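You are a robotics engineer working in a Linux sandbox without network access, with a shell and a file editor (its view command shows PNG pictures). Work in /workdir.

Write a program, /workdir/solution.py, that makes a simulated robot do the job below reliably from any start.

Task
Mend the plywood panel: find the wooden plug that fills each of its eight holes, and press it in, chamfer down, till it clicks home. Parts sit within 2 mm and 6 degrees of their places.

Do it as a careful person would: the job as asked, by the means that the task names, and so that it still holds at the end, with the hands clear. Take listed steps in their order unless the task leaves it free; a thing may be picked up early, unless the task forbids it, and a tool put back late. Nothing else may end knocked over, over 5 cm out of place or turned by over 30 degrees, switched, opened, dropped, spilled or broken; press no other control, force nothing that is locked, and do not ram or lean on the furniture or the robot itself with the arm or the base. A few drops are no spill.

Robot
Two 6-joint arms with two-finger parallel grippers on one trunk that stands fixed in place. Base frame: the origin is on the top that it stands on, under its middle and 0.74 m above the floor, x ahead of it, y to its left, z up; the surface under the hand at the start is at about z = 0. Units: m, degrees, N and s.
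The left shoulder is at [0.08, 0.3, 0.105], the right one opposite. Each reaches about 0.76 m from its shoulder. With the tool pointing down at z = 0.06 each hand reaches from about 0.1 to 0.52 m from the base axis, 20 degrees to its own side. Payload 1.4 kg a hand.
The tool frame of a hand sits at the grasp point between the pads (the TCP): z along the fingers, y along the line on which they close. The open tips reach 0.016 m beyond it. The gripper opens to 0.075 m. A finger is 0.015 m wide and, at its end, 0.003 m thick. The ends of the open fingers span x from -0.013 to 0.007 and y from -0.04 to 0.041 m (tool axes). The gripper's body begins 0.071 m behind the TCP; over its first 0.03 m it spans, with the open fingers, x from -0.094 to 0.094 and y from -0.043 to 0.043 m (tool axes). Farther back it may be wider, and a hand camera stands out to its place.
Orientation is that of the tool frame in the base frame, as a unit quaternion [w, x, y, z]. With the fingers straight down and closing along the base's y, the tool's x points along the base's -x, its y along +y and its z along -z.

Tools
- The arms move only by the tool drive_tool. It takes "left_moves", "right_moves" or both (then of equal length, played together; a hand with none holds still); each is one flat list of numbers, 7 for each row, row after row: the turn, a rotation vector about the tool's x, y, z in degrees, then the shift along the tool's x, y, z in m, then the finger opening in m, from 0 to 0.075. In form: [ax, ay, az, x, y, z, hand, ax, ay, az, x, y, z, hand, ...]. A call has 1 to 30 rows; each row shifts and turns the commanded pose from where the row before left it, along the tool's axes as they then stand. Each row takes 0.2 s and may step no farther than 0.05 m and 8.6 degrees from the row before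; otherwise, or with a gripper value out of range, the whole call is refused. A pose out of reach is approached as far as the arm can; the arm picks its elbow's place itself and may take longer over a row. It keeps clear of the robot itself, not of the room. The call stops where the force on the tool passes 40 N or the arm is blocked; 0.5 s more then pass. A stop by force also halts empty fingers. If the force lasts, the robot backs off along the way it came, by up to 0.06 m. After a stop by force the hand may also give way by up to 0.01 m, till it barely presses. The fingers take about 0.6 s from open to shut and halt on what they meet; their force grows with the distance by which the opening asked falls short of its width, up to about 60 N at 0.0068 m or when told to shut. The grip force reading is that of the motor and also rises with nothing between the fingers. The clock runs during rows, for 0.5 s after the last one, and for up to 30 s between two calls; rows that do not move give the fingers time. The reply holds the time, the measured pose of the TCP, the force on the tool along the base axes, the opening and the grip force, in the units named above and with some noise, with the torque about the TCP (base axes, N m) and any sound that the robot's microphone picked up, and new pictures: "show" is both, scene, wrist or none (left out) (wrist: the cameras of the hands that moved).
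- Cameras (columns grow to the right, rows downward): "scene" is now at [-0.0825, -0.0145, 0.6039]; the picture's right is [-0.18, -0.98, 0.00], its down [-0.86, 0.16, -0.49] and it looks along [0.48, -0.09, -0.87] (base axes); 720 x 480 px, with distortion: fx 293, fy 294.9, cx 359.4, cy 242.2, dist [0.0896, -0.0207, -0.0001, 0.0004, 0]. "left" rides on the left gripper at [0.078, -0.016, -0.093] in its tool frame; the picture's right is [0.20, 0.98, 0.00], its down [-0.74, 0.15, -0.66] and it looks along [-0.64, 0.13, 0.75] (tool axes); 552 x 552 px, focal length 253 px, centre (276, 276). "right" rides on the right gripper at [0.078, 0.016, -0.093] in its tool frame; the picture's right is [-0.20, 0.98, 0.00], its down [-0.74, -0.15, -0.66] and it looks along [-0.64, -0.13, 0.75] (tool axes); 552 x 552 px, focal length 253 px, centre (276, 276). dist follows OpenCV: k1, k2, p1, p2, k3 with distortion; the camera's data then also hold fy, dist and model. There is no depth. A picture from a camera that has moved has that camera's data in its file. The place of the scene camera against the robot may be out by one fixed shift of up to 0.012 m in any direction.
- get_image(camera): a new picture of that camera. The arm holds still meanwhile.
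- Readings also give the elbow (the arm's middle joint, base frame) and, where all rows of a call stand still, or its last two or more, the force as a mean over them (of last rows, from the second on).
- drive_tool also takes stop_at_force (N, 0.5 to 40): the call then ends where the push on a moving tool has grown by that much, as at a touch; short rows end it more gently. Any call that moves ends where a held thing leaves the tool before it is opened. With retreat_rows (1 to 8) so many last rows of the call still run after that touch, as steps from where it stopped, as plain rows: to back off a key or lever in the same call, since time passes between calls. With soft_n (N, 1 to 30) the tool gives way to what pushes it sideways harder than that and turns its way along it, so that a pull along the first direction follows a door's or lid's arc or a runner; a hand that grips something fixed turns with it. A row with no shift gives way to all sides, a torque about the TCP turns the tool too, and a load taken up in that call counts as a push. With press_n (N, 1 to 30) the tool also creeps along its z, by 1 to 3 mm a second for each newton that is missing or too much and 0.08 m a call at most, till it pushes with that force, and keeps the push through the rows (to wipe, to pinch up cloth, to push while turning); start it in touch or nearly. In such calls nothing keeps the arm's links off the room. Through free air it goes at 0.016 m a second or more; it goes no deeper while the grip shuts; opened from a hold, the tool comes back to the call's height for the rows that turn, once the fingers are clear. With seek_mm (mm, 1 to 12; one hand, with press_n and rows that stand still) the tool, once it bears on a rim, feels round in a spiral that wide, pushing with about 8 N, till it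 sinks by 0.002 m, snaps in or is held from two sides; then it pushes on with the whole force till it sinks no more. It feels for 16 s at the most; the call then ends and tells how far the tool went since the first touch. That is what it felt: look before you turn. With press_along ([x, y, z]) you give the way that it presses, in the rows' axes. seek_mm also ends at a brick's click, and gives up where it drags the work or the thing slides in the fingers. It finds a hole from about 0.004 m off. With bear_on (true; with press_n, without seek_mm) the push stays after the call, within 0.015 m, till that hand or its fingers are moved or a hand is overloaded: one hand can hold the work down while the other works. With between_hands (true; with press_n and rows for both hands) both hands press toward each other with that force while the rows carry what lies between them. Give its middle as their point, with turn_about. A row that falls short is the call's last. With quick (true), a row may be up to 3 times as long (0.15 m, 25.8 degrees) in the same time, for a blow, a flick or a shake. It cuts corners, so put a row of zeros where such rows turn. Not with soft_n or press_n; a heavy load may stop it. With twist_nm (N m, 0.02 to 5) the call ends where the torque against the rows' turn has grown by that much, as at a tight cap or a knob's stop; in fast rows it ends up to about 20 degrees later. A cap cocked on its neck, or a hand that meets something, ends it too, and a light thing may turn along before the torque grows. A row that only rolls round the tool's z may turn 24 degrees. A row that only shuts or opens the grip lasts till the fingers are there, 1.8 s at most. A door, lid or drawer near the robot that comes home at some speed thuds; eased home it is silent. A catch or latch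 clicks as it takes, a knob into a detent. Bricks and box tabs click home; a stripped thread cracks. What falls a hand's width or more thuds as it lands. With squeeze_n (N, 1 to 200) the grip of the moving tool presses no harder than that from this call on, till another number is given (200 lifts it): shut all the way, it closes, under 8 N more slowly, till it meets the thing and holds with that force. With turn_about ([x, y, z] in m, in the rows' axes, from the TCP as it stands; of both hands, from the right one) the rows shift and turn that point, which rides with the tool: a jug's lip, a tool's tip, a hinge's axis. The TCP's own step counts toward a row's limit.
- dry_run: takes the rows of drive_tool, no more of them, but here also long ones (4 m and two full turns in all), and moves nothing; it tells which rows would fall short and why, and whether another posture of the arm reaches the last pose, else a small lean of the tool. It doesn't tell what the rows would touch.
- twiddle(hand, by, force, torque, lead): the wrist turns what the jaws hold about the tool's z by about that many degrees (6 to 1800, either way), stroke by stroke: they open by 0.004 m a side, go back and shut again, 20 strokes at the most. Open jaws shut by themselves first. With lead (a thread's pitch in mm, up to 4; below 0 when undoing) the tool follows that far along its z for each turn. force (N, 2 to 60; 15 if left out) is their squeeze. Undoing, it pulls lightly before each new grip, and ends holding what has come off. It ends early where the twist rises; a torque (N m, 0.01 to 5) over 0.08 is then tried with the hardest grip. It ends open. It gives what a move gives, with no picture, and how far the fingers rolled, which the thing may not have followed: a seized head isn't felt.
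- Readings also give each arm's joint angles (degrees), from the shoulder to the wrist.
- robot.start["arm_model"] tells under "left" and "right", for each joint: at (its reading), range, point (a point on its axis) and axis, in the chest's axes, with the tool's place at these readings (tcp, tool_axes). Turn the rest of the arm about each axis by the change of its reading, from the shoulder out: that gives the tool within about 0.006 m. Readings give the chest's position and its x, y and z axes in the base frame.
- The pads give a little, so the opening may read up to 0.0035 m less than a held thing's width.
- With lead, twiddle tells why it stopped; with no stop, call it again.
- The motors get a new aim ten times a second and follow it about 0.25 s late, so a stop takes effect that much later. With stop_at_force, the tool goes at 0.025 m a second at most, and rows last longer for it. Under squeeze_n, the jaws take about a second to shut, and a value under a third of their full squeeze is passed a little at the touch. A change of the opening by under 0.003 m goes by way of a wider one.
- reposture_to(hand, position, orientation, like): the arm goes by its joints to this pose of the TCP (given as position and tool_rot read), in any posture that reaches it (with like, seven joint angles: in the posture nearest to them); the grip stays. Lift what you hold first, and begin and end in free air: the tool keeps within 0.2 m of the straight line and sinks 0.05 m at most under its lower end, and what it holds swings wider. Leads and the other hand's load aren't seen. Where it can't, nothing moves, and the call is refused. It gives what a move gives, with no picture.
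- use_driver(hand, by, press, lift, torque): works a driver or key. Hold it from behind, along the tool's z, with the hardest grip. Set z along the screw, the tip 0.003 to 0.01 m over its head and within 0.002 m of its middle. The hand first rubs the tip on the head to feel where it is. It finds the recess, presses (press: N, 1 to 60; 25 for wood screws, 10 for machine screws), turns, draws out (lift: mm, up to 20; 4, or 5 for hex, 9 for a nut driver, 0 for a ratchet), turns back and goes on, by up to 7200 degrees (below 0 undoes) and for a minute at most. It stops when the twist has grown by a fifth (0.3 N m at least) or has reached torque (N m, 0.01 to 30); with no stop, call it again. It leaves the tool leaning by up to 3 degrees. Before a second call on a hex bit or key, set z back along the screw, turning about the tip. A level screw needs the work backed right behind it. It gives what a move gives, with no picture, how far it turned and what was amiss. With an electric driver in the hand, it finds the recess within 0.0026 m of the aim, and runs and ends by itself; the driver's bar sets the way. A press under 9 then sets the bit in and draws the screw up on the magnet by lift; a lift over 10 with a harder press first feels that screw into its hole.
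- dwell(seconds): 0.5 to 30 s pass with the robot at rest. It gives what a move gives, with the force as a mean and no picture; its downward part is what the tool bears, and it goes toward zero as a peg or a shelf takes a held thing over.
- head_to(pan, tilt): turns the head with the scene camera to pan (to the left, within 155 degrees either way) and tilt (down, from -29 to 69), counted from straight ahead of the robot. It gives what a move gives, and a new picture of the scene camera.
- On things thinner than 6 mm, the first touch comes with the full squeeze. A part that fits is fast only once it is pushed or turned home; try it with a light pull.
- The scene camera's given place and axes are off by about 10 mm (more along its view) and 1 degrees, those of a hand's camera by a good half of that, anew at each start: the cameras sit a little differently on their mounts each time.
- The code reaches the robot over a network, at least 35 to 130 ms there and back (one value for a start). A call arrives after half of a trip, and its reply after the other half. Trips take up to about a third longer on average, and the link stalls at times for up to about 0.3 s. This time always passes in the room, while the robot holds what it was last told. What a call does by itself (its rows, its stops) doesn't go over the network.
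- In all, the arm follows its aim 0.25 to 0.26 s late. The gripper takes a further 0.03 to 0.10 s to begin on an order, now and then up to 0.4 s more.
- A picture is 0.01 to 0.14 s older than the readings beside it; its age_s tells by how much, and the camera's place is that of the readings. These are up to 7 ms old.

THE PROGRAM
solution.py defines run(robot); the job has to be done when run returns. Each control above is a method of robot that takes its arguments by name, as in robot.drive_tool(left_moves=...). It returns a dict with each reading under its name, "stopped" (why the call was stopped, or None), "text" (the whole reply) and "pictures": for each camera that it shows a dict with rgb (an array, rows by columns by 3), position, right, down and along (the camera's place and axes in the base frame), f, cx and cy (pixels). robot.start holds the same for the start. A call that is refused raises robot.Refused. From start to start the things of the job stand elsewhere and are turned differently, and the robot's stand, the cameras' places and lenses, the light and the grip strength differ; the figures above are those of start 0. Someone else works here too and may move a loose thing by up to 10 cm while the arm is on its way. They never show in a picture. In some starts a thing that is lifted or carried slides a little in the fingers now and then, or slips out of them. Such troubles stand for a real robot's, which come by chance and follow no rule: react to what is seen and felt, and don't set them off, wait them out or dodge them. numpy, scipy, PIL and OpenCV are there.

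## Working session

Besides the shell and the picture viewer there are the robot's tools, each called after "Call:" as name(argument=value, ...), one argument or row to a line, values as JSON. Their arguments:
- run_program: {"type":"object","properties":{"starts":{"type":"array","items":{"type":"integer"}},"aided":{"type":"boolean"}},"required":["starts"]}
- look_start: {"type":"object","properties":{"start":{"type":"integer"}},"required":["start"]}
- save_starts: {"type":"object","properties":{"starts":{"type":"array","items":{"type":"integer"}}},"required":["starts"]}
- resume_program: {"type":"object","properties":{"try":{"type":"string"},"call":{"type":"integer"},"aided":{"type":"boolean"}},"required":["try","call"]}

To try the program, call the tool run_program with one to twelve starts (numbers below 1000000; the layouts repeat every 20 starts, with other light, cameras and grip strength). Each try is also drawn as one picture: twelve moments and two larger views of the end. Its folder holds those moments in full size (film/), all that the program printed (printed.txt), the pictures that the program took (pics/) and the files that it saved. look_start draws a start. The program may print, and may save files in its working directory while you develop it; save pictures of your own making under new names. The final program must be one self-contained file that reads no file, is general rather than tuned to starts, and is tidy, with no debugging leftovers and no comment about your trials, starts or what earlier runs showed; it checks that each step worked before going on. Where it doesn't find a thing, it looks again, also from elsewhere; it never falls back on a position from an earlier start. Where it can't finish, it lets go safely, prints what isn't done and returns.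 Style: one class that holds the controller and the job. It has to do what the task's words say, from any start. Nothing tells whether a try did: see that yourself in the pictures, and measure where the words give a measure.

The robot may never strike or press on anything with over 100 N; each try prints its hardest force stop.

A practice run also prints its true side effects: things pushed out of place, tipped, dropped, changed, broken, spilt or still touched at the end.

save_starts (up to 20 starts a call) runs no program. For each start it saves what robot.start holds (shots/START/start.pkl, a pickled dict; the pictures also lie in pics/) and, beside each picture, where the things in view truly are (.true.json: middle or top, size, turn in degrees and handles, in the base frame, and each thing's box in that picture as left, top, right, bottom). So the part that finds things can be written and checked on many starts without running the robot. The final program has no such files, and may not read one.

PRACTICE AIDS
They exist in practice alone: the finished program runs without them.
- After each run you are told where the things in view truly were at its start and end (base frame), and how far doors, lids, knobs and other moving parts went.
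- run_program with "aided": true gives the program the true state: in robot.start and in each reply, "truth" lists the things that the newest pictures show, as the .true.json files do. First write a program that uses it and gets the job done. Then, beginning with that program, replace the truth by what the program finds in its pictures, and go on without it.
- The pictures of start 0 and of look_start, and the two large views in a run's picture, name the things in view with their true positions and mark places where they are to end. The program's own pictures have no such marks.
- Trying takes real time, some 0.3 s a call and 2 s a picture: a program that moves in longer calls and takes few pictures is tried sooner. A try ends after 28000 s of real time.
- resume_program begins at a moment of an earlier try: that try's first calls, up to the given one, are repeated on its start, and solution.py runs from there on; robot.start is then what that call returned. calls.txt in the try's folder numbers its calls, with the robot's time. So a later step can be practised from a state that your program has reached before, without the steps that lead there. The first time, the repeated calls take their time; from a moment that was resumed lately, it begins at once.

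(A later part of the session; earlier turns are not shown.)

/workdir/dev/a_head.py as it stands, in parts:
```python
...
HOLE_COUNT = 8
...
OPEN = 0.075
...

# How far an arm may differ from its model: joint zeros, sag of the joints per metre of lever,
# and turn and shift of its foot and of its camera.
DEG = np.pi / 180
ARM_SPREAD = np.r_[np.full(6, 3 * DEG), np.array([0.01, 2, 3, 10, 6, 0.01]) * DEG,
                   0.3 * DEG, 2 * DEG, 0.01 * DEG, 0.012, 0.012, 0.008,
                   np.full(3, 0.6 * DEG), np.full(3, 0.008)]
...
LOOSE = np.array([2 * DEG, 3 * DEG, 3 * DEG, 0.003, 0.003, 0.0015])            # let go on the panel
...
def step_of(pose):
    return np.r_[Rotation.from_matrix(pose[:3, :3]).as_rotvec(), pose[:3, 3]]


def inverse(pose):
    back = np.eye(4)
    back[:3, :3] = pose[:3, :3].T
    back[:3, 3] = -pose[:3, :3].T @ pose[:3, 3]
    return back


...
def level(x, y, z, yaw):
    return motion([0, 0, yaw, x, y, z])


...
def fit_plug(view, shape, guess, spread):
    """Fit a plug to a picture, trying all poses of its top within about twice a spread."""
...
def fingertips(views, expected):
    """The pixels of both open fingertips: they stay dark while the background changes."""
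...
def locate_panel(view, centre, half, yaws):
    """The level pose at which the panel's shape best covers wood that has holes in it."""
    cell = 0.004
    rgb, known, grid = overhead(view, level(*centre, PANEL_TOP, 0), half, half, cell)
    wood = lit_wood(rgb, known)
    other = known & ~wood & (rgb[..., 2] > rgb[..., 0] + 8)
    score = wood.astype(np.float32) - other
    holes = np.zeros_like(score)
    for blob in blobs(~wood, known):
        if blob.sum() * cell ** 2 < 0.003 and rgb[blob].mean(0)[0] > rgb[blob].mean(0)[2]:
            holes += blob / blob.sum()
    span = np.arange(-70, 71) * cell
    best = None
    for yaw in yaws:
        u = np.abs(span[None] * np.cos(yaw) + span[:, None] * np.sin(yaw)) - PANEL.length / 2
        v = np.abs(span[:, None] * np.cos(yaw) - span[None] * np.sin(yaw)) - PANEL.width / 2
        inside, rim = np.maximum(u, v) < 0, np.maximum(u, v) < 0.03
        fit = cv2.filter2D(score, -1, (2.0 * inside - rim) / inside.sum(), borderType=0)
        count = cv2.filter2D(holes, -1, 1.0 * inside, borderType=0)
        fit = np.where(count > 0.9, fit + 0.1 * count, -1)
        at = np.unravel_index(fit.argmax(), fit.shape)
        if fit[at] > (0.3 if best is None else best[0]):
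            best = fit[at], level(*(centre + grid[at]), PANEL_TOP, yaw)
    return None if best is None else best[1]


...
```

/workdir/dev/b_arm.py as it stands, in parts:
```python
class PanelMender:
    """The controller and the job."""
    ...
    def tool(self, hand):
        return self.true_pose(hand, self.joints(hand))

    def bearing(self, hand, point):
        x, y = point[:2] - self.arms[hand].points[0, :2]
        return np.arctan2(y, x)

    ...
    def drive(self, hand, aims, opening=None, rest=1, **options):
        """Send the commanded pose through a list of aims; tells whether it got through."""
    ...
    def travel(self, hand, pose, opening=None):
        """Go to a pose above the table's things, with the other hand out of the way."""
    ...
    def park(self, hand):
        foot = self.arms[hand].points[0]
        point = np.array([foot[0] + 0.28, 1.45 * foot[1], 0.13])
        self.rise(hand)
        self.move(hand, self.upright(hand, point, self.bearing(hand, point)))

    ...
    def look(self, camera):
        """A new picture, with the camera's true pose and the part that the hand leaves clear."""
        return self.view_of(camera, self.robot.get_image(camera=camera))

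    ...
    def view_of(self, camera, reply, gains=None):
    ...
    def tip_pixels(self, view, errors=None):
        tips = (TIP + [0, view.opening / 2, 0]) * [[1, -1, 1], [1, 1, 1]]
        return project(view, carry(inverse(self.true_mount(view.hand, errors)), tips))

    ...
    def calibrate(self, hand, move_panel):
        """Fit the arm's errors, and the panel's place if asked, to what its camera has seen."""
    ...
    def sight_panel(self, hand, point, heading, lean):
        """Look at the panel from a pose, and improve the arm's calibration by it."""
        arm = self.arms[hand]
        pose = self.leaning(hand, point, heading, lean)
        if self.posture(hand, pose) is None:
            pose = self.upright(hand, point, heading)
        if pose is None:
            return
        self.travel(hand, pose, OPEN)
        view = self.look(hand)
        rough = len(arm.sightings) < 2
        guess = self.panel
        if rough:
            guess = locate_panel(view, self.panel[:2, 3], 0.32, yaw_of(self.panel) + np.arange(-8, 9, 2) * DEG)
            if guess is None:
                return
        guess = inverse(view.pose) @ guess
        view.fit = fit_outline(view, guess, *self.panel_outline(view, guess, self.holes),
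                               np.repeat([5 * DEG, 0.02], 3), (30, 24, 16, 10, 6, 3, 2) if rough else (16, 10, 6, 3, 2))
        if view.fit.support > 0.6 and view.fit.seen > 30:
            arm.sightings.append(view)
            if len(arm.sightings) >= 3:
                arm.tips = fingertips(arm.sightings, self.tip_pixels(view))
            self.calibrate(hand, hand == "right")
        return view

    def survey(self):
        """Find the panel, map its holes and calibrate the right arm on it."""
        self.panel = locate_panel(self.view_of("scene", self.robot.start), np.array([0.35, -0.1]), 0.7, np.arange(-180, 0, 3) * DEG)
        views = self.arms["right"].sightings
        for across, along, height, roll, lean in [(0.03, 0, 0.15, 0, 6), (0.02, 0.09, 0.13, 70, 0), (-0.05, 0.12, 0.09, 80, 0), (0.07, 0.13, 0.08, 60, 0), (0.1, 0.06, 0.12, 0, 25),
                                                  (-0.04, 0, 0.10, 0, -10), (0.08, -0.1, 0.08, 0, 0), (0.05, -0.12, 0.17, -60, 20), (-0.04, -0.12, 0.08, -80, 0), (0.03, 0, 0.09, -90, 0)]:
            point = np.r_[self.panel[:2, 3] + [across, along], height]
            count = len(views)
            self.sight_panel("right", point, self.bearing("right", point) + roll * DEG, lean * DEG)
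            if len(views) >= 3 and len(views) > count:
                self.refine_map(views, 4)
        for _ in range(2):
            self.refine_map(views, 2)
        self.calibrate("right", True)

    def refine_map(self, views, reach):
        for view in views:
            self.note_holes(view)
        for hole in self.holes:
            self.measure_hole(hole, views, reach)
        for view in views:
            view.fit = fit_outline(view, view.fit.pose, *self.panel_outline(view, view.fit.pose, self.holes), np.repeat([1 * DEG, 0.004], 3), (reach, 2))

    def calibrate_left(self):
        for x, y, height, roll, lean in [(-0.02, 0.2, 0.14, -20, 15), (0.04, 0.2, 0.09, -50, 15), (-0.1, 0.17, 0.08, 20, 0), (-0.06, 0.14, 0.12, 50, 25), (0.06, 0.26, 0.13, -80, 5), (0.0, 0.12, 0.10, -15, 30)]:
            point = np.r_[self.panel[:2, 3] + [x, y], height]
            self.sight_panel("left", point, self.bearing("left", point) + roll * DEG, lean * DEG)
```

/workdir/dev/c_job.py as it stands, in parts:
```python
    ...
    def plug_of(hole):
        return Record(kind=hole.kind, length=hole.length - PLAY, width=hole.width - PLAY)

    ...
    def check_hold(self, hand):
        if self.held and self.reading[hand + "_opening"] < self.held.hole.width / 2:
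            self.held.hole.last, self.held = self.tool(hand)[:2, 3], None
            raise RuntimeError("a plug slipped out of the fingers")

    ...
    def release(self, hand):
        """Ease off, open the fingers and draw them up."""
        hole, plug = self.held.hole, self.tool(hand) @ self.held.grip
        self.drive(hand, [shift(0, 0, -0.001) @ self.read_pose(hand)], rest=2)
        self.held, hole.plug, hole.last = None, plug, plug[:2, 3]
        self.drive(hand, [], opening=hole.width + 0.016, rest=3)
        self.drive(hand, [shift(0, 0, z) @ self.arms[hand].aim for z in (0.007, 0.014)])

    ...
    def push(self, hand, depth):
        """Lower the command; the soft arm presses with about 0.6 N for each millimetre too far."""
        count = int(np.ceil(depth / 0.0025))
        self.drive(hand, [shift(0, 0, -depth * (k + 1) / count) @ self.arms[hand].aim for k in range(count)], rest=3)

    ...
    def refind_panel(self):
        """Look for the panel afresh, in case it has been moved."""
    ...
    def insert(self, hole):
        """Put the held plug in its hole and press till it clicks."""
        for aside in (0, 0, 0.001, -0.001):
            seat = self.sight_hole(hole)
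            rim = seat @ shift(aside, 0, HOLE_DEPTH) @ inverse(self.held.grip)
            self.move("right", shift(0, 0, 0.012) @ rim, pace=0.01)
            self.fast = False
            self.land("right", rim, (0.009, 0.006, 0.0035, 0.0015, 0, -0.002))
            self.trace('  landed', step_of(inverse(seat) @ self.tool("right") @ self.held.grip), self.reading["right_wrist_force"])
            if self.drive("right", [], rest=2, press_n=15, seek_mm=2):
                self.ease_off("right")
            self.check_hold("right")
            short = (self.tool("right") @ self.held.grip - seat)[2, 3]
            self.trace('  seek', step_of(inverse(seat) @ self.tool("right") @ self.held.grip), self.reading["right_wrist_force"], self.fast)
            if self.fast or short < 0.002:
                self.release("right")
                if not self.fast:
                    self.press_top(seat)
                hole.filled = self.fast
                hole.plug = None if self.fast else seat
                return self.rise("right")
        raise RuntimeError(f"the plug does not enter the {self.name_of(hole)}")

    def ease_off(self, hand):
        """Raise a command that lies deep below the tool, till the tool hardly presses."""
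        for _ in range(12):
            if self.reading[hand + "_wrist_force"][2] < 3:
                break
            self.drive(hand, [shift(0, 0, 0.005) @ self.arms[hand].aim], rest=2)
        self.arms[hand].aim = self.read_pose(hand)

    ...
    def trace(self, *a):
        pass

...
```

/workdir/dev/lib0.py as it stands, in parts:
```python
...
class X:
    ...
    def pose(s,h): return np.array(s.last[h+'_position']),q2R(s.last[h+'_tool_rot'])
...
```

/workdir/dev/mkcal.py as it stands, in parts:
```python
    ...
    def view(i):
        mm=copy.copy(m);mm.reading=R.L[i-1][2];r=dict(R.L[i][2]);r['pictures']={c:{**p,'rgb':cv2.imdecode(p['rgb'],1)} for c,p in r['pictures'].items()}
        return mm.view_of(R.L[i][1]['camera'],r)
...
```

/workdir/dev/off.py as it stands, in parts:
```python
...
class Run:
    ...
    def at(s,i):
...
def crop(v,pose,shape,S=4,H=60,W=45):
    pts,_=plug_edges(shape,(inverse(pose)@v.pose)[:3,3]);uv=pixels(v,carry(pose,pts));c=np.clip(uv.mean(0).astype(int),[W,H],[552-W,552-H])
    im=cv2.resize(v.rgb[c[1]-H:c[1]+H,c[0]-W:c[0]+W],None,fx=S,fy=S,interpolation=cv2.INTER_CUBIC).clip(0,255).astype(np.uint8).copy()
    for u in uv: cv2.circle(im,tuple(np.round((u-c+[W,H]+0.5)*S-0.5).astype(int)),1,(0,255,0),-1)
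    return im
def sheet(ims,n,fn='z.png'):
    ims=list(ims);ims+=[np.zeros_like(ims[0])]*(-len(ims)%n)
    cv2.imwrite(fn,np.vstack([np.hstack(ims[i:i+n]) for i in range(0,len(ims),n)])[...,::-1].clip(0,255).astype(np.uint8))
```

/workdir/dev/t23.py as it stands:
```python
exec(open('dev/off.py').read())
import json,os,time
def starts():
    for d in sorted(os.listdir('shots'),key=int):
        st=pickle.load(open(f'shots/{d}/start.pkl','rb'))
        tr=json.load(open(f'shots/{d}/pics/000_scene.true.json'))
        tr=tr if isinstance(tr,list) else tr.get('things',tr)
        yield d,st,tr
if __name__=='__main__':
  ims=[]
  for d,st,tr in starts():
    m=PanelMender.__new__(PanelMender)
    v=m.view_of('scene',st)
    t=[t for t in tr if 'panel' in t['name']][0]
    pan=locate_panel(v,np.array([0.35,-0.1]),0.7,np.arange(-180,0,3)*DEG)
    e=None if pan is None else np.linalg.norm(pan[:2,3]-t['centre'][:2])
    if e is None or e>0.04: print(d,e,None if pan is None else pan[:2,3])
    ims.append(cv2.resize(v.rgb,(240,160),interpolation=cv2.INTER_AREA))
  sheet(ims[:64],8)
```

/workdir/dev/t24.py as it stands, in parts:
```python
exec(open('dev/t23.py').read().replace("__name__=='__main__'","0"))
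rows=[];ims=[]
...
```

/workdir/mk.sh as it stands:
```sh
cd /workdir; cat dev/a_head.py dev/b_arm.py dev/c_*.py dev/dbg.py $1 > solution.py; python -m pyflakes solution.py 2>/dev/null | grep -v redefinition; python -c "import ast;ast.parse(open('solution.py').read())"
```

```bash
cd /workdir; python - <<'E'
p='dev/b_arm.py';s=open(p).read()
old=s[s.index("    def survey(self):"):s.index("    def refine_map")]
new='''    def spot_panel(self, afresh):
        """Find the panel roughly, with the scene camera."""
        centre, yaws = np.array([0.3, -0.2]), np.arange(-180, 0, 3) * DEG
        self.panel = None if afresh else locate_panel(self.view_of("scene", self.robot.start), centre, 0.5, yaws)
        for pan in (-35, -10, -60):
            if self.panel is None:
                self.park("right")
                self.reading = self.robot.head_to(pan=pan, tilt=58)
                self.panel = locate_panel(self.look("scene"), centre, 0.5, yaws)
        if self.panel is None:
            raise RuntimeError("the panel was not found")

    def sight_from(self, hand, stations):
        """Calibrate an arm anew on the panel, and map its holes with the right one.

        Tells whether most pictures could be used and agree on where the panel lies.
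        """
        arm = self.arms[hand]
        arm.errors, arm.sightings, arm.tips = np.zeros(len(ARM_SPREAD)), [], None
        for x, y, height, roll, lean in stations:
            point = np.r_[self.panel[:2, 3] + [x, y], height]
            seen = self.sight_panel(hand, point, self.bearing(hand, point) + roll * DEG, lean * DEG)
            if seen and hand == "right" and len(arm.sightings) >= 3:
                self.refine_map(arm.sightings, 4)
        if len(arm.sightings) < 0.6 * len(stations):
            return False
        if hand == "right":
            for _ in range(2):
                self.refine_map(arm.sightings, 2)
            self.calibrate(hand, True)
        misses = [np.linalg.norm((view.pose @ view.fit.pose - self.panel)[:3, 3]) for view in arm.sightings]
        self.trace('sighted', hand, np.round(np.array(misses) * 1e3, 1), arm.tips is not None, np.round(np.abs(arm.errors / ARM_SPREAD).max(), 1))
        return max(misses) < 0.008 and np.abs(arm.errors / ARM_SPREAD).max() < 4.5

    def survey(self):
        """Find the panel, map its holes and calibrate the right arm on it."""
        for attempt in range(3):
            self.holes = []
            self.spot_panel(afresh=attempt > 0)
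            if self.sight_from("right", STATIONS["right"]) and (len(self.holes) == HOLE_COUNT or attempt == 2):
                return
        raise RuntimeError("the panel could not be measured")

'''
s=s.replace(old,new)
old=s[s.index("    def calibrate_left(self):"):]
new='''    def calibrate_left(self):
        for _ in range(2):
            if self.sight_from("left", STATIONS["left"]):
                return
            self.refind_panel()
        self.arms["left"].sightings = []
        raise RuntimeError("the left arm could not be calibrated")
'''
s=s.replace(old,new)
s=s.replace('''        if pose is None:
            return
        self.travel(hand, pose, OPEN)''','''        if pose is None:
            return False
        self.travel(hand, pose, OPEN)''')
s=s.replace('''            if guess is None:
                return
''','''            if guess is None:
                return False
''')
s=s.replace('''        if view.fit.support > 0.6 and view.fit.seen > 30:
            arm.sightings.append(view)
            if len(arm.sightings) >= 3:
                arm.tips = fingertips(arm.sightings, self.tip_pixels(view))
            self.calibrate(hand, hand == "right")
        return view
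''','''        if view.fit.support < 0.6 or view.fit.seen < 30:
            return False
        arm.sightings.append(view)
        if len(arm.sightings) >= 3:
            arm.tips = fingertips(arm.sightings, self.tip_pixels(view))
        self.calibrate(hand, hand == "right")
        return True
''')
s=s.replace('''"""Look at the panel from a pose, and improve the arm's calibration by it."""''','''"""Look at the panel from a pose and improve the arm's calibration; tells if that worked."""''')
open(p,'w').write(s)
p='dev/a_head.py';s=open(p).read()
s=s.replace('''
# How far an arm may differ''','''
# From where each hand looks at the panel: x and y from its middle, height, roll and lean.
STATIONS = {
    "right": [(0.03, 0, 0.15, 0, 6), (0.02, 0.09, 0.13, 70, 0), (-0.05, 0.12, 0.09, 80, 0),
              (0.07, 0.13, 0.08, 60, 0), (0.1, 0.06, 0.12, 0, 25), (-0.04, 0, 0.10, 0, -10),
              (0.08, -0.1, 0.08, 0, 0), (0.05, -0.12, 0.17, -60, 20), (-0.04, -0.12, 0.08, -80, 0),
              (0.03, 0, 0.09, -90, 0)],
    "left": [(-0.02, 0.2, 0.14, -20, 15), (0.04, 0.2, 0.09, -50, 15), (-0.1, 0.17, 0.08, 20, 0),
             (-0.06, 0.14, 0.12, 50, 25), (0.06, 0.26, 0.13, -80, 5), (0.0, 0.12, 0.10, -15, 30)]}

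# How far an arm may differ''',1)
s=s.replace("fit + 0.1 * count, -1)","fit + 0.1 * np.minimum(count, HOLE_COUNT), -1)")
open(p,'w').write(s)
p='dev/c_job.py';s=open(p).read()
old=s[s.index('''            if self.drive("right", [], rest=2, press_n=15'''):s.index("                self.release(\"right\")\n                if not self.fast:")]
new='''            bearing_on = self.drive("right", [], rest=2, press_n=15, seek_mm=2)
            self.trace('  seek', step_of(inverse(seat) @ self.tool("right") @ self.held.grip), self.reading["right_wrist_force"], self.fast)
            if not self.fast and self.shortfall(seat) < 0.0045:
                self.push("right", 0.016)
                self.trace('  seek push', step_of(inverse(seat) @ self.tool("right") @ self.held.grip), self.reading["right_wrist_force"], self.fast)
                bearing_on = True
            entered = self.shortfall(seat) < 0.003
            if bearing_on:
                self.ease_off("right")
            self.check_hold("right")
            if self.fast or entered:
'''
s=s.replace(old,new)
s=s.replace('''    def ease_off(self, hand):''','''    def shortfall(self, seat):
        return (self.tool("right") @ self.held.grip - seat)[2, 3]

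    def ease_off(self, hand):''')
s=s.replace("for aside in (0, 0, 0.001, -0.001):","for aside in (0, 0.001, -0.001):")
open(p,'w').write(s)
p='dev/t23.py';s=open(p).read()
s=s.replace("m=PanelMender.__new__(PanelMender)","m=PanelMender(Record(start=st))").replace("np.array([0.35,-0.1]),0.7","np.array([0.3,-0.2]),0.5").replace("e>0.04","e>0.03")
open(p,'w').write(s)
E
python dev/t23.py; sh mk.sh
```

```text
0 0.030886890422961277 [ 0.38  -0.284]
1003 0.034525353003264675 [ 0.328 -0.26 ]
1020 0.035128336140501086 [ 0.388 -0.272]
```

Call:
run_program(
  starts=[26,27,30,31,32],
  aided=true,
)

```text
start 26: the program ran to its end; ended at 717 s after 436 calls; force stops 0; side effects: none; picture: runs/024_start26/film.png
truly, at the start (base frame, m): plywood panel middle [0.344, -0.272, 0.012], turned -85.0 degrees; medium round plug middle [0.358, -0.619, 0.012], turned -92.0 degrees; small boat plug middle [0.224, 0.076, 0.012], turned -102.0 degrees; tiny round plug middle [0.218, 0.166, 0.012], turned -88.0 degrees; large oval plug middle [0.144, 0.144, 0.012], turned -80.0 degrees; small oval plug middle [0.359, -0.716, 0.012], turned -127.0 degrees; large round plug middle [0.291, 0.161, 0.012], turned -88.0 degrees; large boat plug middle [0.283, -0.671, 0.012], turned -80.0 degrees; small round plug middle [0.153, 0.049, 0.012], turned -88.0 degrees; plug tray middle [0.221, 0.106, 0.006], turned -88.0 degrees; sound board middle [0.666, 0.054, 0.036], turned -90.0 degrees; sound board middle [0.67, 0.051, 0.012], turned -89.0 degrees; plug tray middle [0.355, -0.674, 0.006], turned -92.0 degrees
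truly, at the end (base frame, m): plywood panel middle [0.344, -0.272, 0.012], turned -85.0 degrees; medium round plug middle [0.278, -0.119, 0.025], turned 50.0 degrees; small boat plug middle [0.269, -0.226, 0.025], turned -85.0 degrees; tiny round plug middle [0.31, -0.316, 0.025], turned -113.0 degrees; large oval plug middle [0.294, -0.435, 0.026], turned 95.0 degrees; small oval plug middle [0.397, -0.117, 0.025], turned -85.0 degrees; large round plug middle [0.377, -0.202, 0.025], turned -115.0 degrees; large boat plug middle [0.411, -0.322, 0.026], turned -85.0 degrees; small round plug middle [0.39, -0.417, 0.025], turned 84.0 degrees; plug tray middle [0.355, -0.674, 0.006], turned -92.0 degrees; plug tray middle [0.221, 0.106, 0.006], turned -88.0 degrees

start 27: the program ran to its end; ended at 1240 s after 745 calls; force stops 0; side effects: none; picture: runs/024_start27/film.png
truly, at the start (base frame, m): plywood panel middle [0.364, -0.282, 0.012], turned -92.0 degrees; medium round plug middle [0.355, -0.623, 0.012], turned -113.0 degrees; small boat plug middle [0.262, 0.09, 0.012], turned -105.0 degrees; tiny round plug middle [0.262, 0.18, 0.012], turned -91.0 degrees; large oval plug middle [0.186, 0.161, 0.012], turned -83.0 degrees; small oval plug middle [0.323, -0.715, 0.012], turned -148.0 degrees; large round plug middle [0.334, 0.171, 0.012], turned -91.0 degrees; large boat plug middle [0.268, -0.646, 0.012], turned -101.0 degrees; small round plug middle [0.19, 0.066, 0.012], turned -91.0 degrees; plug tray middle [0.261, 0.12, 0.006], turned -91.0 degrees; sound board middle [0.666, 0.054, 0.036], turned -90.0 degrees; sound board middle [0.67, 0.051, 0.012], turned -89.0 degrees; plug tray middle [0.334, -0.674, 0.006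], turned -113.0 degrees
truly, at the end (base frame, m): plywood panel middle [0.364, -0.282, 0.012], turned -92.0 degrees; medium round plug middle [0.319, -0.122, 0.025], turned 3.0 degrees; small boat plug middle [0.276, -0.236, 0.032], turned 81.0 degrees; tiny round plug middle [0.325, -0.322, 0.025], turned -130.0 degrees; large oval plug middle [0.186, 0.161, 0.012], turned -83.0 degrees; small oval plug middle [0.436, -0.135, 0.026], turned 88.0 degrees; large round plug middle [0.406, -0.217, 0.026], turned -100.0 degrees; large boat plug middle [0.424, -0.341, 0.025], turned -93.0 degrees; small round plug middle [0.391, -0.433, 0.025], turned 166.0 degrees; plug tray middle [0.334, -0.674, 0.006], turned -113.0 degrees; plug tray middle [0.261, 0.12, 0.006], turned -91.0 degrees
Trying again: the fingers did not get down beside a plug
Trying again: the fingers did not get down beside a plug
Trying again: the plug for the oval hole of 62 by 30 mm could not be placed for sure
Trying again: the plug for the oval hole of 62 by 30 mm could not be placed for sure
Trying again: the plug for the oval hole of 62 by 30 mm could not be placed for sure
Trying again: the plug for the oval hole of 62 by 30 mm could not be placed for sure
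Trying again: the fingers did not get down beside a plug
Trying again: the plug for the oval hole of 62 by 30 mm could not be placed for sure

start 30: the program ran to its end; ended at 1455 s after 903 calls; force stops 0; side effects: none; picture: runs/024_start30/film.png
truly, at the start (base frame, m): plywood panel middle [0.35, -0.271, 0.012], turned -85.0 degrees; medium round plug middle [0.347, -0.589, 0.012], turned -88.0 degrees; small boat plug middle [0.372, 0.088, 0.012], turned -100.0 degrees; tiny round plug middle [0.364, 0.177, 0.012], turned -86.0 degrees; large oval plug middle [0.29, 0.152, 0.012], turned -78.0 degrees; small oval plug middle [0.357, -0.686, 0.012], turned -123.0 degrees; large round plug middle [0.436, 0.174, 0.012], turned -86.0 degrees; large boat plug middle [0.278, -0.647, 0.012], turned -76.0 degrees; small round plug middle [0.302, 0.058, 0.012], turned -86.0 degrees; plug tray middle [0.368, 0.118, 0.006], turned -86.0 degrees; sound board middle [0.666, 0.054, 0.036], turned -90.0 degrees; plug tray middle [0.35, -0.644, 0.006], turned -88.0 degrees; sound board middle [0.67, 0.051, 0.012], turned -89.0 degrees
truly, at the end (base frame, m): plywood panel middle [0.35, -0.271, 0.012], turned -85.0 degrees; medium round plug middle [0.283, -0.119, 0.025], turned -3.0 degrees; small boat plug middle [0.226, -0.022, 0.008], turned -29.0 degrees; tiny round plug middle [0.21, 0.041, 0.008], turned 80.0 degrees; large oval plug middle [0.29, 0.152, 0.012], turned -78.0 degrees; small oval plug middle [0.371, -0.194, 0.031], turned -24.0 degrees; large round plug middle [0.303, 0.034, 0.012], turned -138.0 degrees; large boat plug middle [0.319, -0.679, 0.012], turned -75.0 degrees; small round plug middle [0.397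, -0.416, 0.025], turned -136.0 degrees; plug tray middle [0.35, -0.643, 0.006], turned -88.0 degrees; plug tray middle [0.368, 0.117, 0.006], turned -86.0 degrees
Trying again: the fingers missed a plug
Trying again: the fingers missed a plug
Trying again: the fingers missed a plug
Trying again: the fingers missed a plug
Trying again: the fingers missed a plug
Trying again: the fingers missed a plug
Trying again: the plug for the oval hole of 63 by 30 mm could not be placed for sure
Trying again: the fingers missed a plug
Trying again: the fingers missed a plug
Trying again: the fingers missed a plug
Trying again: the plug for the oval hole of 63 by 30 mm could not be placed for sure
Trying again: the plug for the oval hole of 63 by 30 mm could not be placed for sure
Trying again: the plug for the oval hole of 63 by 30 mm could not be placed for sure
Trying again: the fingers missed a plug
Trying again: the round hole of 20 by 20 mm is not where it was
Trying again: the fingers missed a plug
Trying again: the fingers missed a plug
Trying again: the fingers missed a plug
Trying again: the fingers missed a plug
Trying again: the plug for the oval hole of 82 by 26 mm was not found
Trying again: the plug for the oval hole of 82 by 26 mm was not found
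Trying again: the fingers missed a plug
Trying again: the round hole of 20 by 20 mm is not where it was
Trying again: a plug slipped out of the fingers
Trying again: the fingers missed a plug
Trying again: the plug for the oval hole of 63 by 30 mm could not be placed for sure

start 31: the program ran to its end; ended at 746 s after 453 calls; force stops 0; side effects: none; picture: runs/024_start31/film.png
truly, at the start (base frame, m): plywood panel middle [0.279, -0.289, 0.012], turned -92.0 degrees; medium round plug middle [0.229, -0.603, 0.012], turned -87.0 degrees; small boat plug middle [0.313, 0.086, 0.012], turned -87.0 degrees; tiny round plug middle [0.284, 0.172, 0.012], turned -73.0 degrees; large oval plug middle [0.219, 0.13, 0.012], turned -65.0 degrees; small oval plug middle [0.24, -0.699, 0.012], turned -122.0 degrees; large round plug middle [0.355, 0.185, 0.012], turned -73.0 degrees; large boat plug middle [0.16, -0.661, 0.012], turned -75.0 degrees; small round plug middle [0.252, 0.041, 0.012], turned -73.0 degrees; plug tray middle [0.302, 0.114, 0.006], turned -73.0 degrees; sound board middle [0.666, 0.054, 0.036], turned -90.0 degrees; sound board middle [0.67, 0.051, 0.012], turned -89.0 degrees; plug tray middle [0.232, -0.657, 0.006], turned -87.0 degrees
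truly, at the end (base frame, m): plywood panel middle [0.279, -0.288, 0.012], turned -92.0 degrees; medium round plug middle [0.231, -0.129, 0.025], turned 35.0 degrees; small boat plug middle [0.209, -0.234, 0.025], turned 88.0 degrees; tiny round plug middle [0.24, -0.328, 0.025], turned -77.0 degrees; large oval plug middle [0.211, -0.444, 0.025], turned 89.0 degrees; small oval plug middle [0.349, -0.14, 0.026], turned 89.0 degrees; large round plug middle [0.32, -0.222, 0.025], turned -84.0 degrees; large boat plug middle [0.34, -0.346, 0.025], turned -92.0 degrees; small round plug middle [0.308, -0.438, 0.025], turned -167.0 degrees; plug tray middle [0.232, -0.657, 0.006], turned -87.0 degrees; plug tray middle [0.302, 0.114, 0.006], turned -73.0 degrees

start 32: the program ran to its end; ended at 1191 s after 812 calls; force stops 0; side effects: none; picture: runs/024_start32/film.png
truly, at the start (base frame, m): plywood panel middle [0.362, -0.282, 0.012], turned -82.0 degrees; medium round plug middle [0.358, -0.63, 0.012], turned -62.0 degrees; small boat plug middle [0.361, 0.081, 0.012], turned -105.0 degrees; tiny round plug middle [0.36, 0.171, 0.012], turned -91.0 degrees; large oval plug middle [0.285, 0.152, 0.012], turned -83.0 degrees; small oval plug middle [0.408, -0.713, 0.012], turned -97.0 degrees; large round plug middle [0.432, 0.162, 0.012], turned -91.0 degrees; large boat plug middle [0.321, -0.712, 0.012], turned -50.0 degrees; small round plug middle [0.289, 0.056, 0.012], turned -91.0 degrees; plug tray middle [0.359, 0.111, 0.006], turned -91.0 degrees; sound board middle [0.666, 0.054, 0.036], turned -90.0 degrees; sound board middle [0.67, 0.051, 0.012], turned -89.0 degrees; plug tray middle [0.384, -0.679, 0.006],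 turned -62.0 degrees
truly, at the end (base frame, m): plywood panel middle [0.362, -0.281, 0.012], turned -82.0 degrees; medium round plug middle [0.288, -0.132, 0.025], turned 84.0 degrees; small boat plug middle [0.284, -0.24, 0.025], turned 98.0 degrees; tiny round plug middle [0.33, -0.327, 0.025], turned -115.0 degrees; large oval plug middle [0.285, 0.152, 0.012], turned -83.0 degrees; small oval plug middle [0.406, -0.123, 0.026], turned 99.0 degrees; large round plug middle [0.391, -0.209, 0.026], turned -111.0 degrees; large boat plug middle [0.432, -0.325, 0.032], turned -84.0 degrees; small round plug middle [0.416, -0.424, 0.025], turned -170.0 degrees; plug tray middle [0.384, -0.679, 0.006], turned -62.0 degrees; plug tray middle [0.359, 0.111, 0.006], turned -91.0 degrees
Trying again: the plug for the oval hole of 62 by 30 mm could not be placed for sure
Trying again: the plug for the oval hole of 62 by 30 mm could not be placed for sure
Trying again: the plug for the oval hole of 62 by 30 mm could not be placed for sure
Trying again: the plug for the oval hole of 62 by 30 mm could not be placed for sure
Trying again: the plug for the boat hole of 83 by 28 mm was not found
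Trying again: the plug for the oval hole of 62 by 30 mm could not be placed for sure
```

```bash
cd /workdir; for s in 26 27 30 31 32; do grep -E "sighted|holes" runs/024_start$s/dbg.txt | cut -c1-260; done; echo; grep -n -A14 "===== oval hole of 62 by 30 mm 1" runs/024_start27/dbg.txt | cut -c1-150;  grep -n -A10 "===== oval hole of 62 by 30 mm 2" runs/024_start32/dbg.txt | cut -c1-150
```

```text
20 46s sighted right [0.7 0.4 1.  1.1 0.6 1.3 0.9 0.4 0.8 0.9] True 1.2
20 46s holes 10 [['r', 20.4, 20.4], ['r', 40.3, 40.3], ['r', 25.4, 25.4], ['b', 82.5, 28.2], ['o', 46.2, 20.5], ['b', 58.5, 18.4], ['r', 30.4, 30.4], ['o', 62.0, 30.5]]
34 81s sighted left [  17.2   63.   108.9 1400.   400.   900. ] True 1.5
20 44s sighted right [0.4 0.5 1.  1.  0.6 1.2 0.2 0.5 0.8 0.8] True 1.2
20 44s holes 10 [['r', 20.3, 20.3], ['r', 40.2, 40.2], ['r', 25.3, 25.3], ['b', 82.4, 28.3], ['o', 46.2, 20.4], ['b', 58.4, 18.2], ['r', 30.3, 30.3], ['o', 62.0, 30.4]]
34 81s sighted left [  45.8   51.6  137.5 1800.   600.  1300. ] True 0.8
20 39s sighted right [2.3 1.1 2.3 0.9 0.4 3.3 0.6 2.  1.3] False 3.2
20 39s holes 9 [['r', 25.6, 25.6], ['r', 40.2, 40.2], ['o', 81.8, 25.7], ['o', 46.1, 20.5], ['b', 58.5, 18.4], ['r', 30.4, 30.4], ['o', 63.1, 30.5], ['r', 20.3, 20.3]]
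34 74s sighted left [  45.8   80.2  114.6 1400.  1800.  1600. ] True 2.1
19 36s sighted right [1.1 0.5 0.4 0.7 1.1 0.6 0.5 1.1] True 1.0
19 36s holes 8 [['r', 20.5, 20.5], ['r', 40.3, 40.3], ['r', 25.5, 25.5], ['b', 82.7, 28.3], ['o', 46.4, 20.5], ['b', 58.7, 18.5], ['r', 30.5, 30.5], ['o', 62.2, 30.6]]
33 68s sighted left [  28.6   57.3   80.2  900.   400.  1300. ] True 1.1
20 44s sighted right [0.5 0.6 0.7 0.4 0.8 1.4 0.3 0.9 0.7 0.8] True 1.1
20 44s holes 10 [['r', 20.4, 20.4], ['r', 40.3, 40.3], ['r', 25.4, 25.4], ['b', 82.6, 28.4], ['o', 46.1, 20.5], ['r', 30.3, 30.3], ['b', 58.4, 18.3], ['o', 62.1, 30.4]]
34 80s sighted left [  74.5   85.9  126.1 1500.   800.  1200. ] True 1.1

109:208 368s ===== oval hole of 62 by 30 mm 1
110-211 376s blob [0.173 0.172] [[62, 0.1, 0.49, 19.7], [46, 0.79, 0.3, 20.0]]
111-211 376s blob [0.308 0.183] [[40, 0.01, 0.94, 19.8], [46, 0.81, 0.48, 20.6]]
112-211 376s blob [0.242 0.191] [[20, 0.01, 0.96, 19.8]]
113-211 376s watch [0.1773 0.1653] 0
114-213 379s blob [0.171 0.169] [[62, 0.05, 0.54, 19.8], [46, 0.79, 0.25, 20.1]]
115-213 379s blob [0.307 0.181] [[40, 0.03, 0.97, 19.8], [46, 0.86, 0.53, 20.4]]
116-213 379s blob [0.24  0.188] [[20, 0.02, 0.99, 19.9]]
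117-213 379s watch [0.1773 0.1653] 0.8727
118-215 383s blob [0.169 0.164] [[62, 0.07, 0.57, 19.6], [46, 0.82, 0.26, 20.0]]
119-215 383s blob [0.305 0.175] [[40, 0.03, 1.0, 19.8], [46, 0.83, 0.37, 20.1]]
120-215 383s blob [0.238 0.183] [[20, 0.03, 1.0, 19.9]]
121-215 383s watch [0.1773 0.1653] -0.8727
122-217 387s blob [0.176 0.171] [[62, 0.08, 0.59, 19.9], [46, 0.8, 0.33, 20.0]]
123-217 387s blob [0.312 0.182] [[40, 0.03, 0.89, 19.8], [46, 0.63, 0.35, 20.0]]
131:218 354s ===== oval hole of 62 by 30 mm 2
132-218 354s watch [0.2793 0.1504] 0
133-220 357s blob [0.278 0.153] [[62, 0.04, 0.64, 19.1], [40, 0.57, 0.29, 20.1]]
134-220 357s watch [0.2793 0.1504] 0.8727
135-222 360s blob [0.278 0.148] [[62, 0.05, 0.64, 19.3], [40, 0.58, 0.27, 20.0]]
136-222 360s blob [0.416 0.158] [[40, 0.1, 0.93, 19.8], [62, 0.24, 0.39, 20.1]]
137-222 360s watch [0.2793 0.1504] -0.8727
138-224 364s blob [0.281 0.155] [[62, 0.08, 0.58, 19.7], [46, 0.94, 0.31, 20.0]]
139-224 364s blob [0.419 0.165] [[40, 0.04, 0.95, 19.8], [46, 0.84, 0.43, 20.1]]
140-225 364s watch [0.2831 0.178 ] 0
141-227 367s blob [0.277 0.153] [[62, 0.03, 0.58, 18.9], [40, 0.57, 0.29, 20.0]]
```

```bash
cd /workdir; awk '/===== boat hole of 59 by 18 mm 1|===== boat hole of 58 by 18 mm 1/{f=1} f' runs/024_start27/dbg.txt | grep -v -E "blob|watch" | head -44 | cut -c1-150
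```

```text
131 246s ===== boat hole of 58 by 18 mm 1
134 254s plan left False 12.6725 [0.2497 0.0995 0.0195] 74.0651
139 261s down [ 0.4  0.2  0.1  0.5 -0.2  0.8]
140 262s shut 0.0169 0.0182
         truth [([0.26, 0.092, 0.058], 1, -105.0)] [0.2488 0.0998 0.0652]
142 264s grip [ 0.   0.  -0.6 -1.1 -0.3 -0.9] 0.82
142 264s    slid [ 0.  -0.4  0.2 -0.   0.1 -3.2] 0.92
         truth [([0.24, 0.042, 0.104], 10, -55.0)] [0.2284 0.0495 0.1074]
144 266s spots 1034
144 266s relay to [0.2246 0.0743 0.02  ] 0.0
153 280s ===== boat hole of 58 by 18 mm 2
156 289s plan right True 1.641 [0.2313 0.072  0.0195] 0.4279
161 295s down [-0.2 -0.   0.1 -0.4 -0.6 -2.2]
162 296s shut 0.0167 0.0182
         truth [([0.239, 0.066, 0.05], 1, 0.0)] [0.2306 0.0704 0.0579]
164 298s grip [-0.   0.  -0.3  1.3 -0.7 -0.1] 0.95
         truth [([0.298, -0.226, 0.057], 1, 88.0)] [ 0.2944 -0.2201  0.0635]
166 301s grip [ 0.  -0.  -0.   1.  -0.5  0.4] 0.98
166 301s panel [ 0.1  0.1 -0.3  0.5 -0.1 -0.5] 0.99 294 1.0 35
173 308s   landed [ 0.1  0.1  0.1 -0.2  0.8  5.5] [-1.4, -1.1, 0.8]
174 326s   seek [-2.2 -1.9  0.1 -1.1  0.4  1. ] [-2.5, 1.4, 9.0] False
175 328s   seek push [-2.3 -1.9  0.1 -0.8  0.2 -0.1] [-1.0, 4.5, 22.8] False
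189 346s   top [ 2.7 -0.1 -0.1 -1.6 -8.   5.9] [0.9, 0.4, 7.4] False
190 348s   top [  4.2  -0.6  -0.4  -3.  -14.   16. ] [0.3, 1.0, 7.9] False
192 352s ===== boat hole of 58 by 18 mm 3
194 353s loose [-2.2  2.7  0.2 -3.2  1.1 -3. ] 0.75
194 353s plan right True 1.7622 [ 0.2903 -0.2252  0.0299] 88.2593
199 358s down [  1.   -0.2  -0.1  -0.4  -1.1 -16. ]
199 358s TROUBLE the fingers did not get down beside a plug
200 360s ===== boat hole of 58 by 18 mm 4
202 362s loose [ 0.5 -0.4 -0.4 -0.  -0.5 -0.6] 0.6949
202 362s plan right True 1.7677 [ 0.2908 -0.2253  0.0293] 87.8806
207 367s down [  0.8  -0.1  -0.   -1.1  -1.7 -16.3]
207 367s TROUBLE the fingers did not get down beside a plug
208 368s ===== oval hole of 62 by 30 mm 1
279 500s TROUBLE the plug for the oval hole of 62 by 30 mm could not be placed for sure
279 500s ===== oval hole of 62 by 30 mm 2
352 622s TROUBLE the plug for the oval hole of 62 by 30 mm could not be placed for sure
352 622s ===== oval hole of 62 by 30 mm 3
423 729s TROUBLE the plug for the oval hole of 62 by 30 mm could not be placed for sure
423 729s ===== oval hole of 62 by 30 mm 4
492 838s TROUBLE the plug for the oval hole of 62 by 30 mm could not be placed for sure
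492 838s ===== oval hole of 46 by 20 mm 1
495 847s plan right False 37.2569 [ 0.3233 -0.7087  0.0204] 33.2274
```

```bash
cd /workdir; cat > dev/t25.py <<'E'
exec(open('dev/off.py').read())
R=Run('024_start27')
for i in range(173,195):
    n,k,r=R.L[i]
    if 'time' in r: print(i,r['right_position'],r['right_wrist_force'],r['right_moment'],r['right_opening'],[(t['centre'],t['tilt'],t['yaw']) for t in r.get('truth',[]) if 'small boat' in t['name']])
ims=[]
for i in (166,194):
    m,v=R.at(i);h=[h for h in m.holes if abs(h.length-.0585)<.002][0]
    ims.append(crop(v,v.tool@m.held.grip if m.held else h.plug,m.plug_of(h),S=4,H=70,W=55))
    print([(t['centre'],t['tilt'],t['yaw']) for t in R.L[i][2].get('truth',[]) if 'small boat' in t['name']])
for name,i in(('024_start27',211),('024_start32',220)):
    m,v=Run(name).at(i);h=[h for h in m.holes if abs(h.length-.062)<.002][0]
    f=fit_plug(v,m.plug_of(h),h.plug if h.plug is not None else level(.279,.153,.02,-83*DEG),LOOSE);print(f.support,f.pose[:3,3])
    ims.append(crop(v,f.pose,m.plug_of(h),S=4,H=70,W=55))
sheet(ims,4)
E
python dev/t25.py
```

```text
173 [0.2973, -0.2259, 0.0495] [-1.4, -1.1, 0.8] [0.01, 0.01, 0.05] 0.0167 [([0.294, -0.229, 0.032], 0, 87.0)]
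174 [0.2974, -0.2272, 0.0452] [-2.5, 1.4, 9.0] [-0.07, -0.03, -0.01] 0.0167 [([0.295, -0.229, 0.028], 7, 87.0)]
175 [0.2975, -0.2269, 0.0441] [-1.0, 4.5, 22.8] [-0.05, 0.14, 0.04] 0.0167 [([0.295, -0.229, 0.028], 8, 87.0)]
176 [0.2976, -0.2269, 0.0443] [-1.9, 4.9, 18.3] [-0.02, 0.11, -0.02] 0.0167 [([0.295, -0.229, 0.028], 8, 87.0)]
177 [0.2975, -0.2268, 0.0446] [-1.8, 2.7, 15.3] [0.03, 0.0, -0.02] 0.0167 [([0.295, -0.229, 0.028], 8, 87.0)]
178 [0.2976, -0.2268, 0.0449] [-1.7, 2.0, 11.3] [0.1, 0.04, -0.01] 0.0167 [([0.295, -0.229, 0.028], 8, 87.0)]
179 [0.2973, -0.227, 0.0452] [-2.9, 2.6, 6.7] [0.08, -0.08, 0.0] 0.0167 [([0.295, -0.229, 0.028], 8, 87.0)]
180 [0.2968, -0.2276, 0.0458] [-1.4, 1.0, 2.2] [0.08, -0.07, -0.09] 0.0167 [([0.295, -0.229, 0.028], 8, 87.0)]
181 [0.2969, -0.2276, 0.0457] [-1.3, 1.4, 2.9] [0.06, -0.05, -0.01] 0.0167 [([0.295, -0.229, 0.028], 8, 87.0)]
182 [0.2902, -0.2313, 0.0429] [-1.3, 0.5, 1.1] [0.06, -0.07, -0.03] 0.0345 [([0.295, -0.229, 0.029], 7, 88.0)]
183 [0.2884, -0.234, 0.0536] [-1.0, -0.9, -0.9] [0.07, -0.02, 0.04] 0.0345 [([0.295, -0.229, 0.029], 9, 89.0)]
184 [0.2907, -0.2328, 0.0565] [-0.6, -1.8, -1.3] [0.04, 0.01, 0.04] 0.0345 [([0.295, -0.229, 0.029], 9, 89.0)]
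185 [0.2902, -0.2329, 0.0573] [-1.0, -1.4, -0.8] [0.0, 0.03, 0.02] 0.0 [([0.295, -0.229, 0.029], 9, 89.0)]
186 [0.2964, -0.2277, 0.0579] [-1.3, -1.2, -1.4] [-0.01, 0.01, 0.07] 0.0 [([0.295, -0.229, 0.029], 9, 89.0)]
187 [0.2996, -0.2253, 0.0576] [-0.1, 0.0, 0.1] [-0.04, 0.03, 0.05] 0.0 [([0.295, -0.229, 0.029], 9, 89.0)]
188 [0.3007, -0.2239, 0.0549] [0.8, -0.9, 0.7] [0.01, 0.0, 0.01] 0.0 [([0.295, -0.229, 0.029], 8, 89.0)]
189 [0.3069, -0.2235, 0.0506] [0.9, 0.4, 7.4] [-0.02, 0.09, -0.01] 0.0 [([0.297, -0.228, 0.028], 25, 88.0)]
190 [0.3129, -0.2222, 0.0406] [0.3, 1.0, 7.9] [0.02, 0.0, 0.01] 0.0 [([0.296, -0.229, 0.028], 31, 87.0)]
191 [0.2925, -0.2322, 0.0515] [2.6, 0.6, 0.0] [-0.02, -0.03, 0.05] 0.0 [([0.278, -0.233, 0.032], 0, 80.0)]
192 [0.2837, -0.2393, 0.0681] [-1.0, -0.3, 0.2] [0.0, -0.02, -0.02] 0.0 [([0.275, -0.233, 0.032], 0, 81.0)]
193 [0.291, -0.233, 0.0803] [-0.9, -0.5, -1.3] [0.01, -0.03, 0.03] 0.075 [([0.275, -0.233, 0.032], 0, 81.0)]
[([0.298, -0.226, 0.057], 1, 88.0)]
[([0.275, -0.233, 0.032], 0, 81.0)]
0.9154929577464789 [0.1737 0.1678 0.013 ]
1.0 [0.2823 0.1512 0.0142]
```

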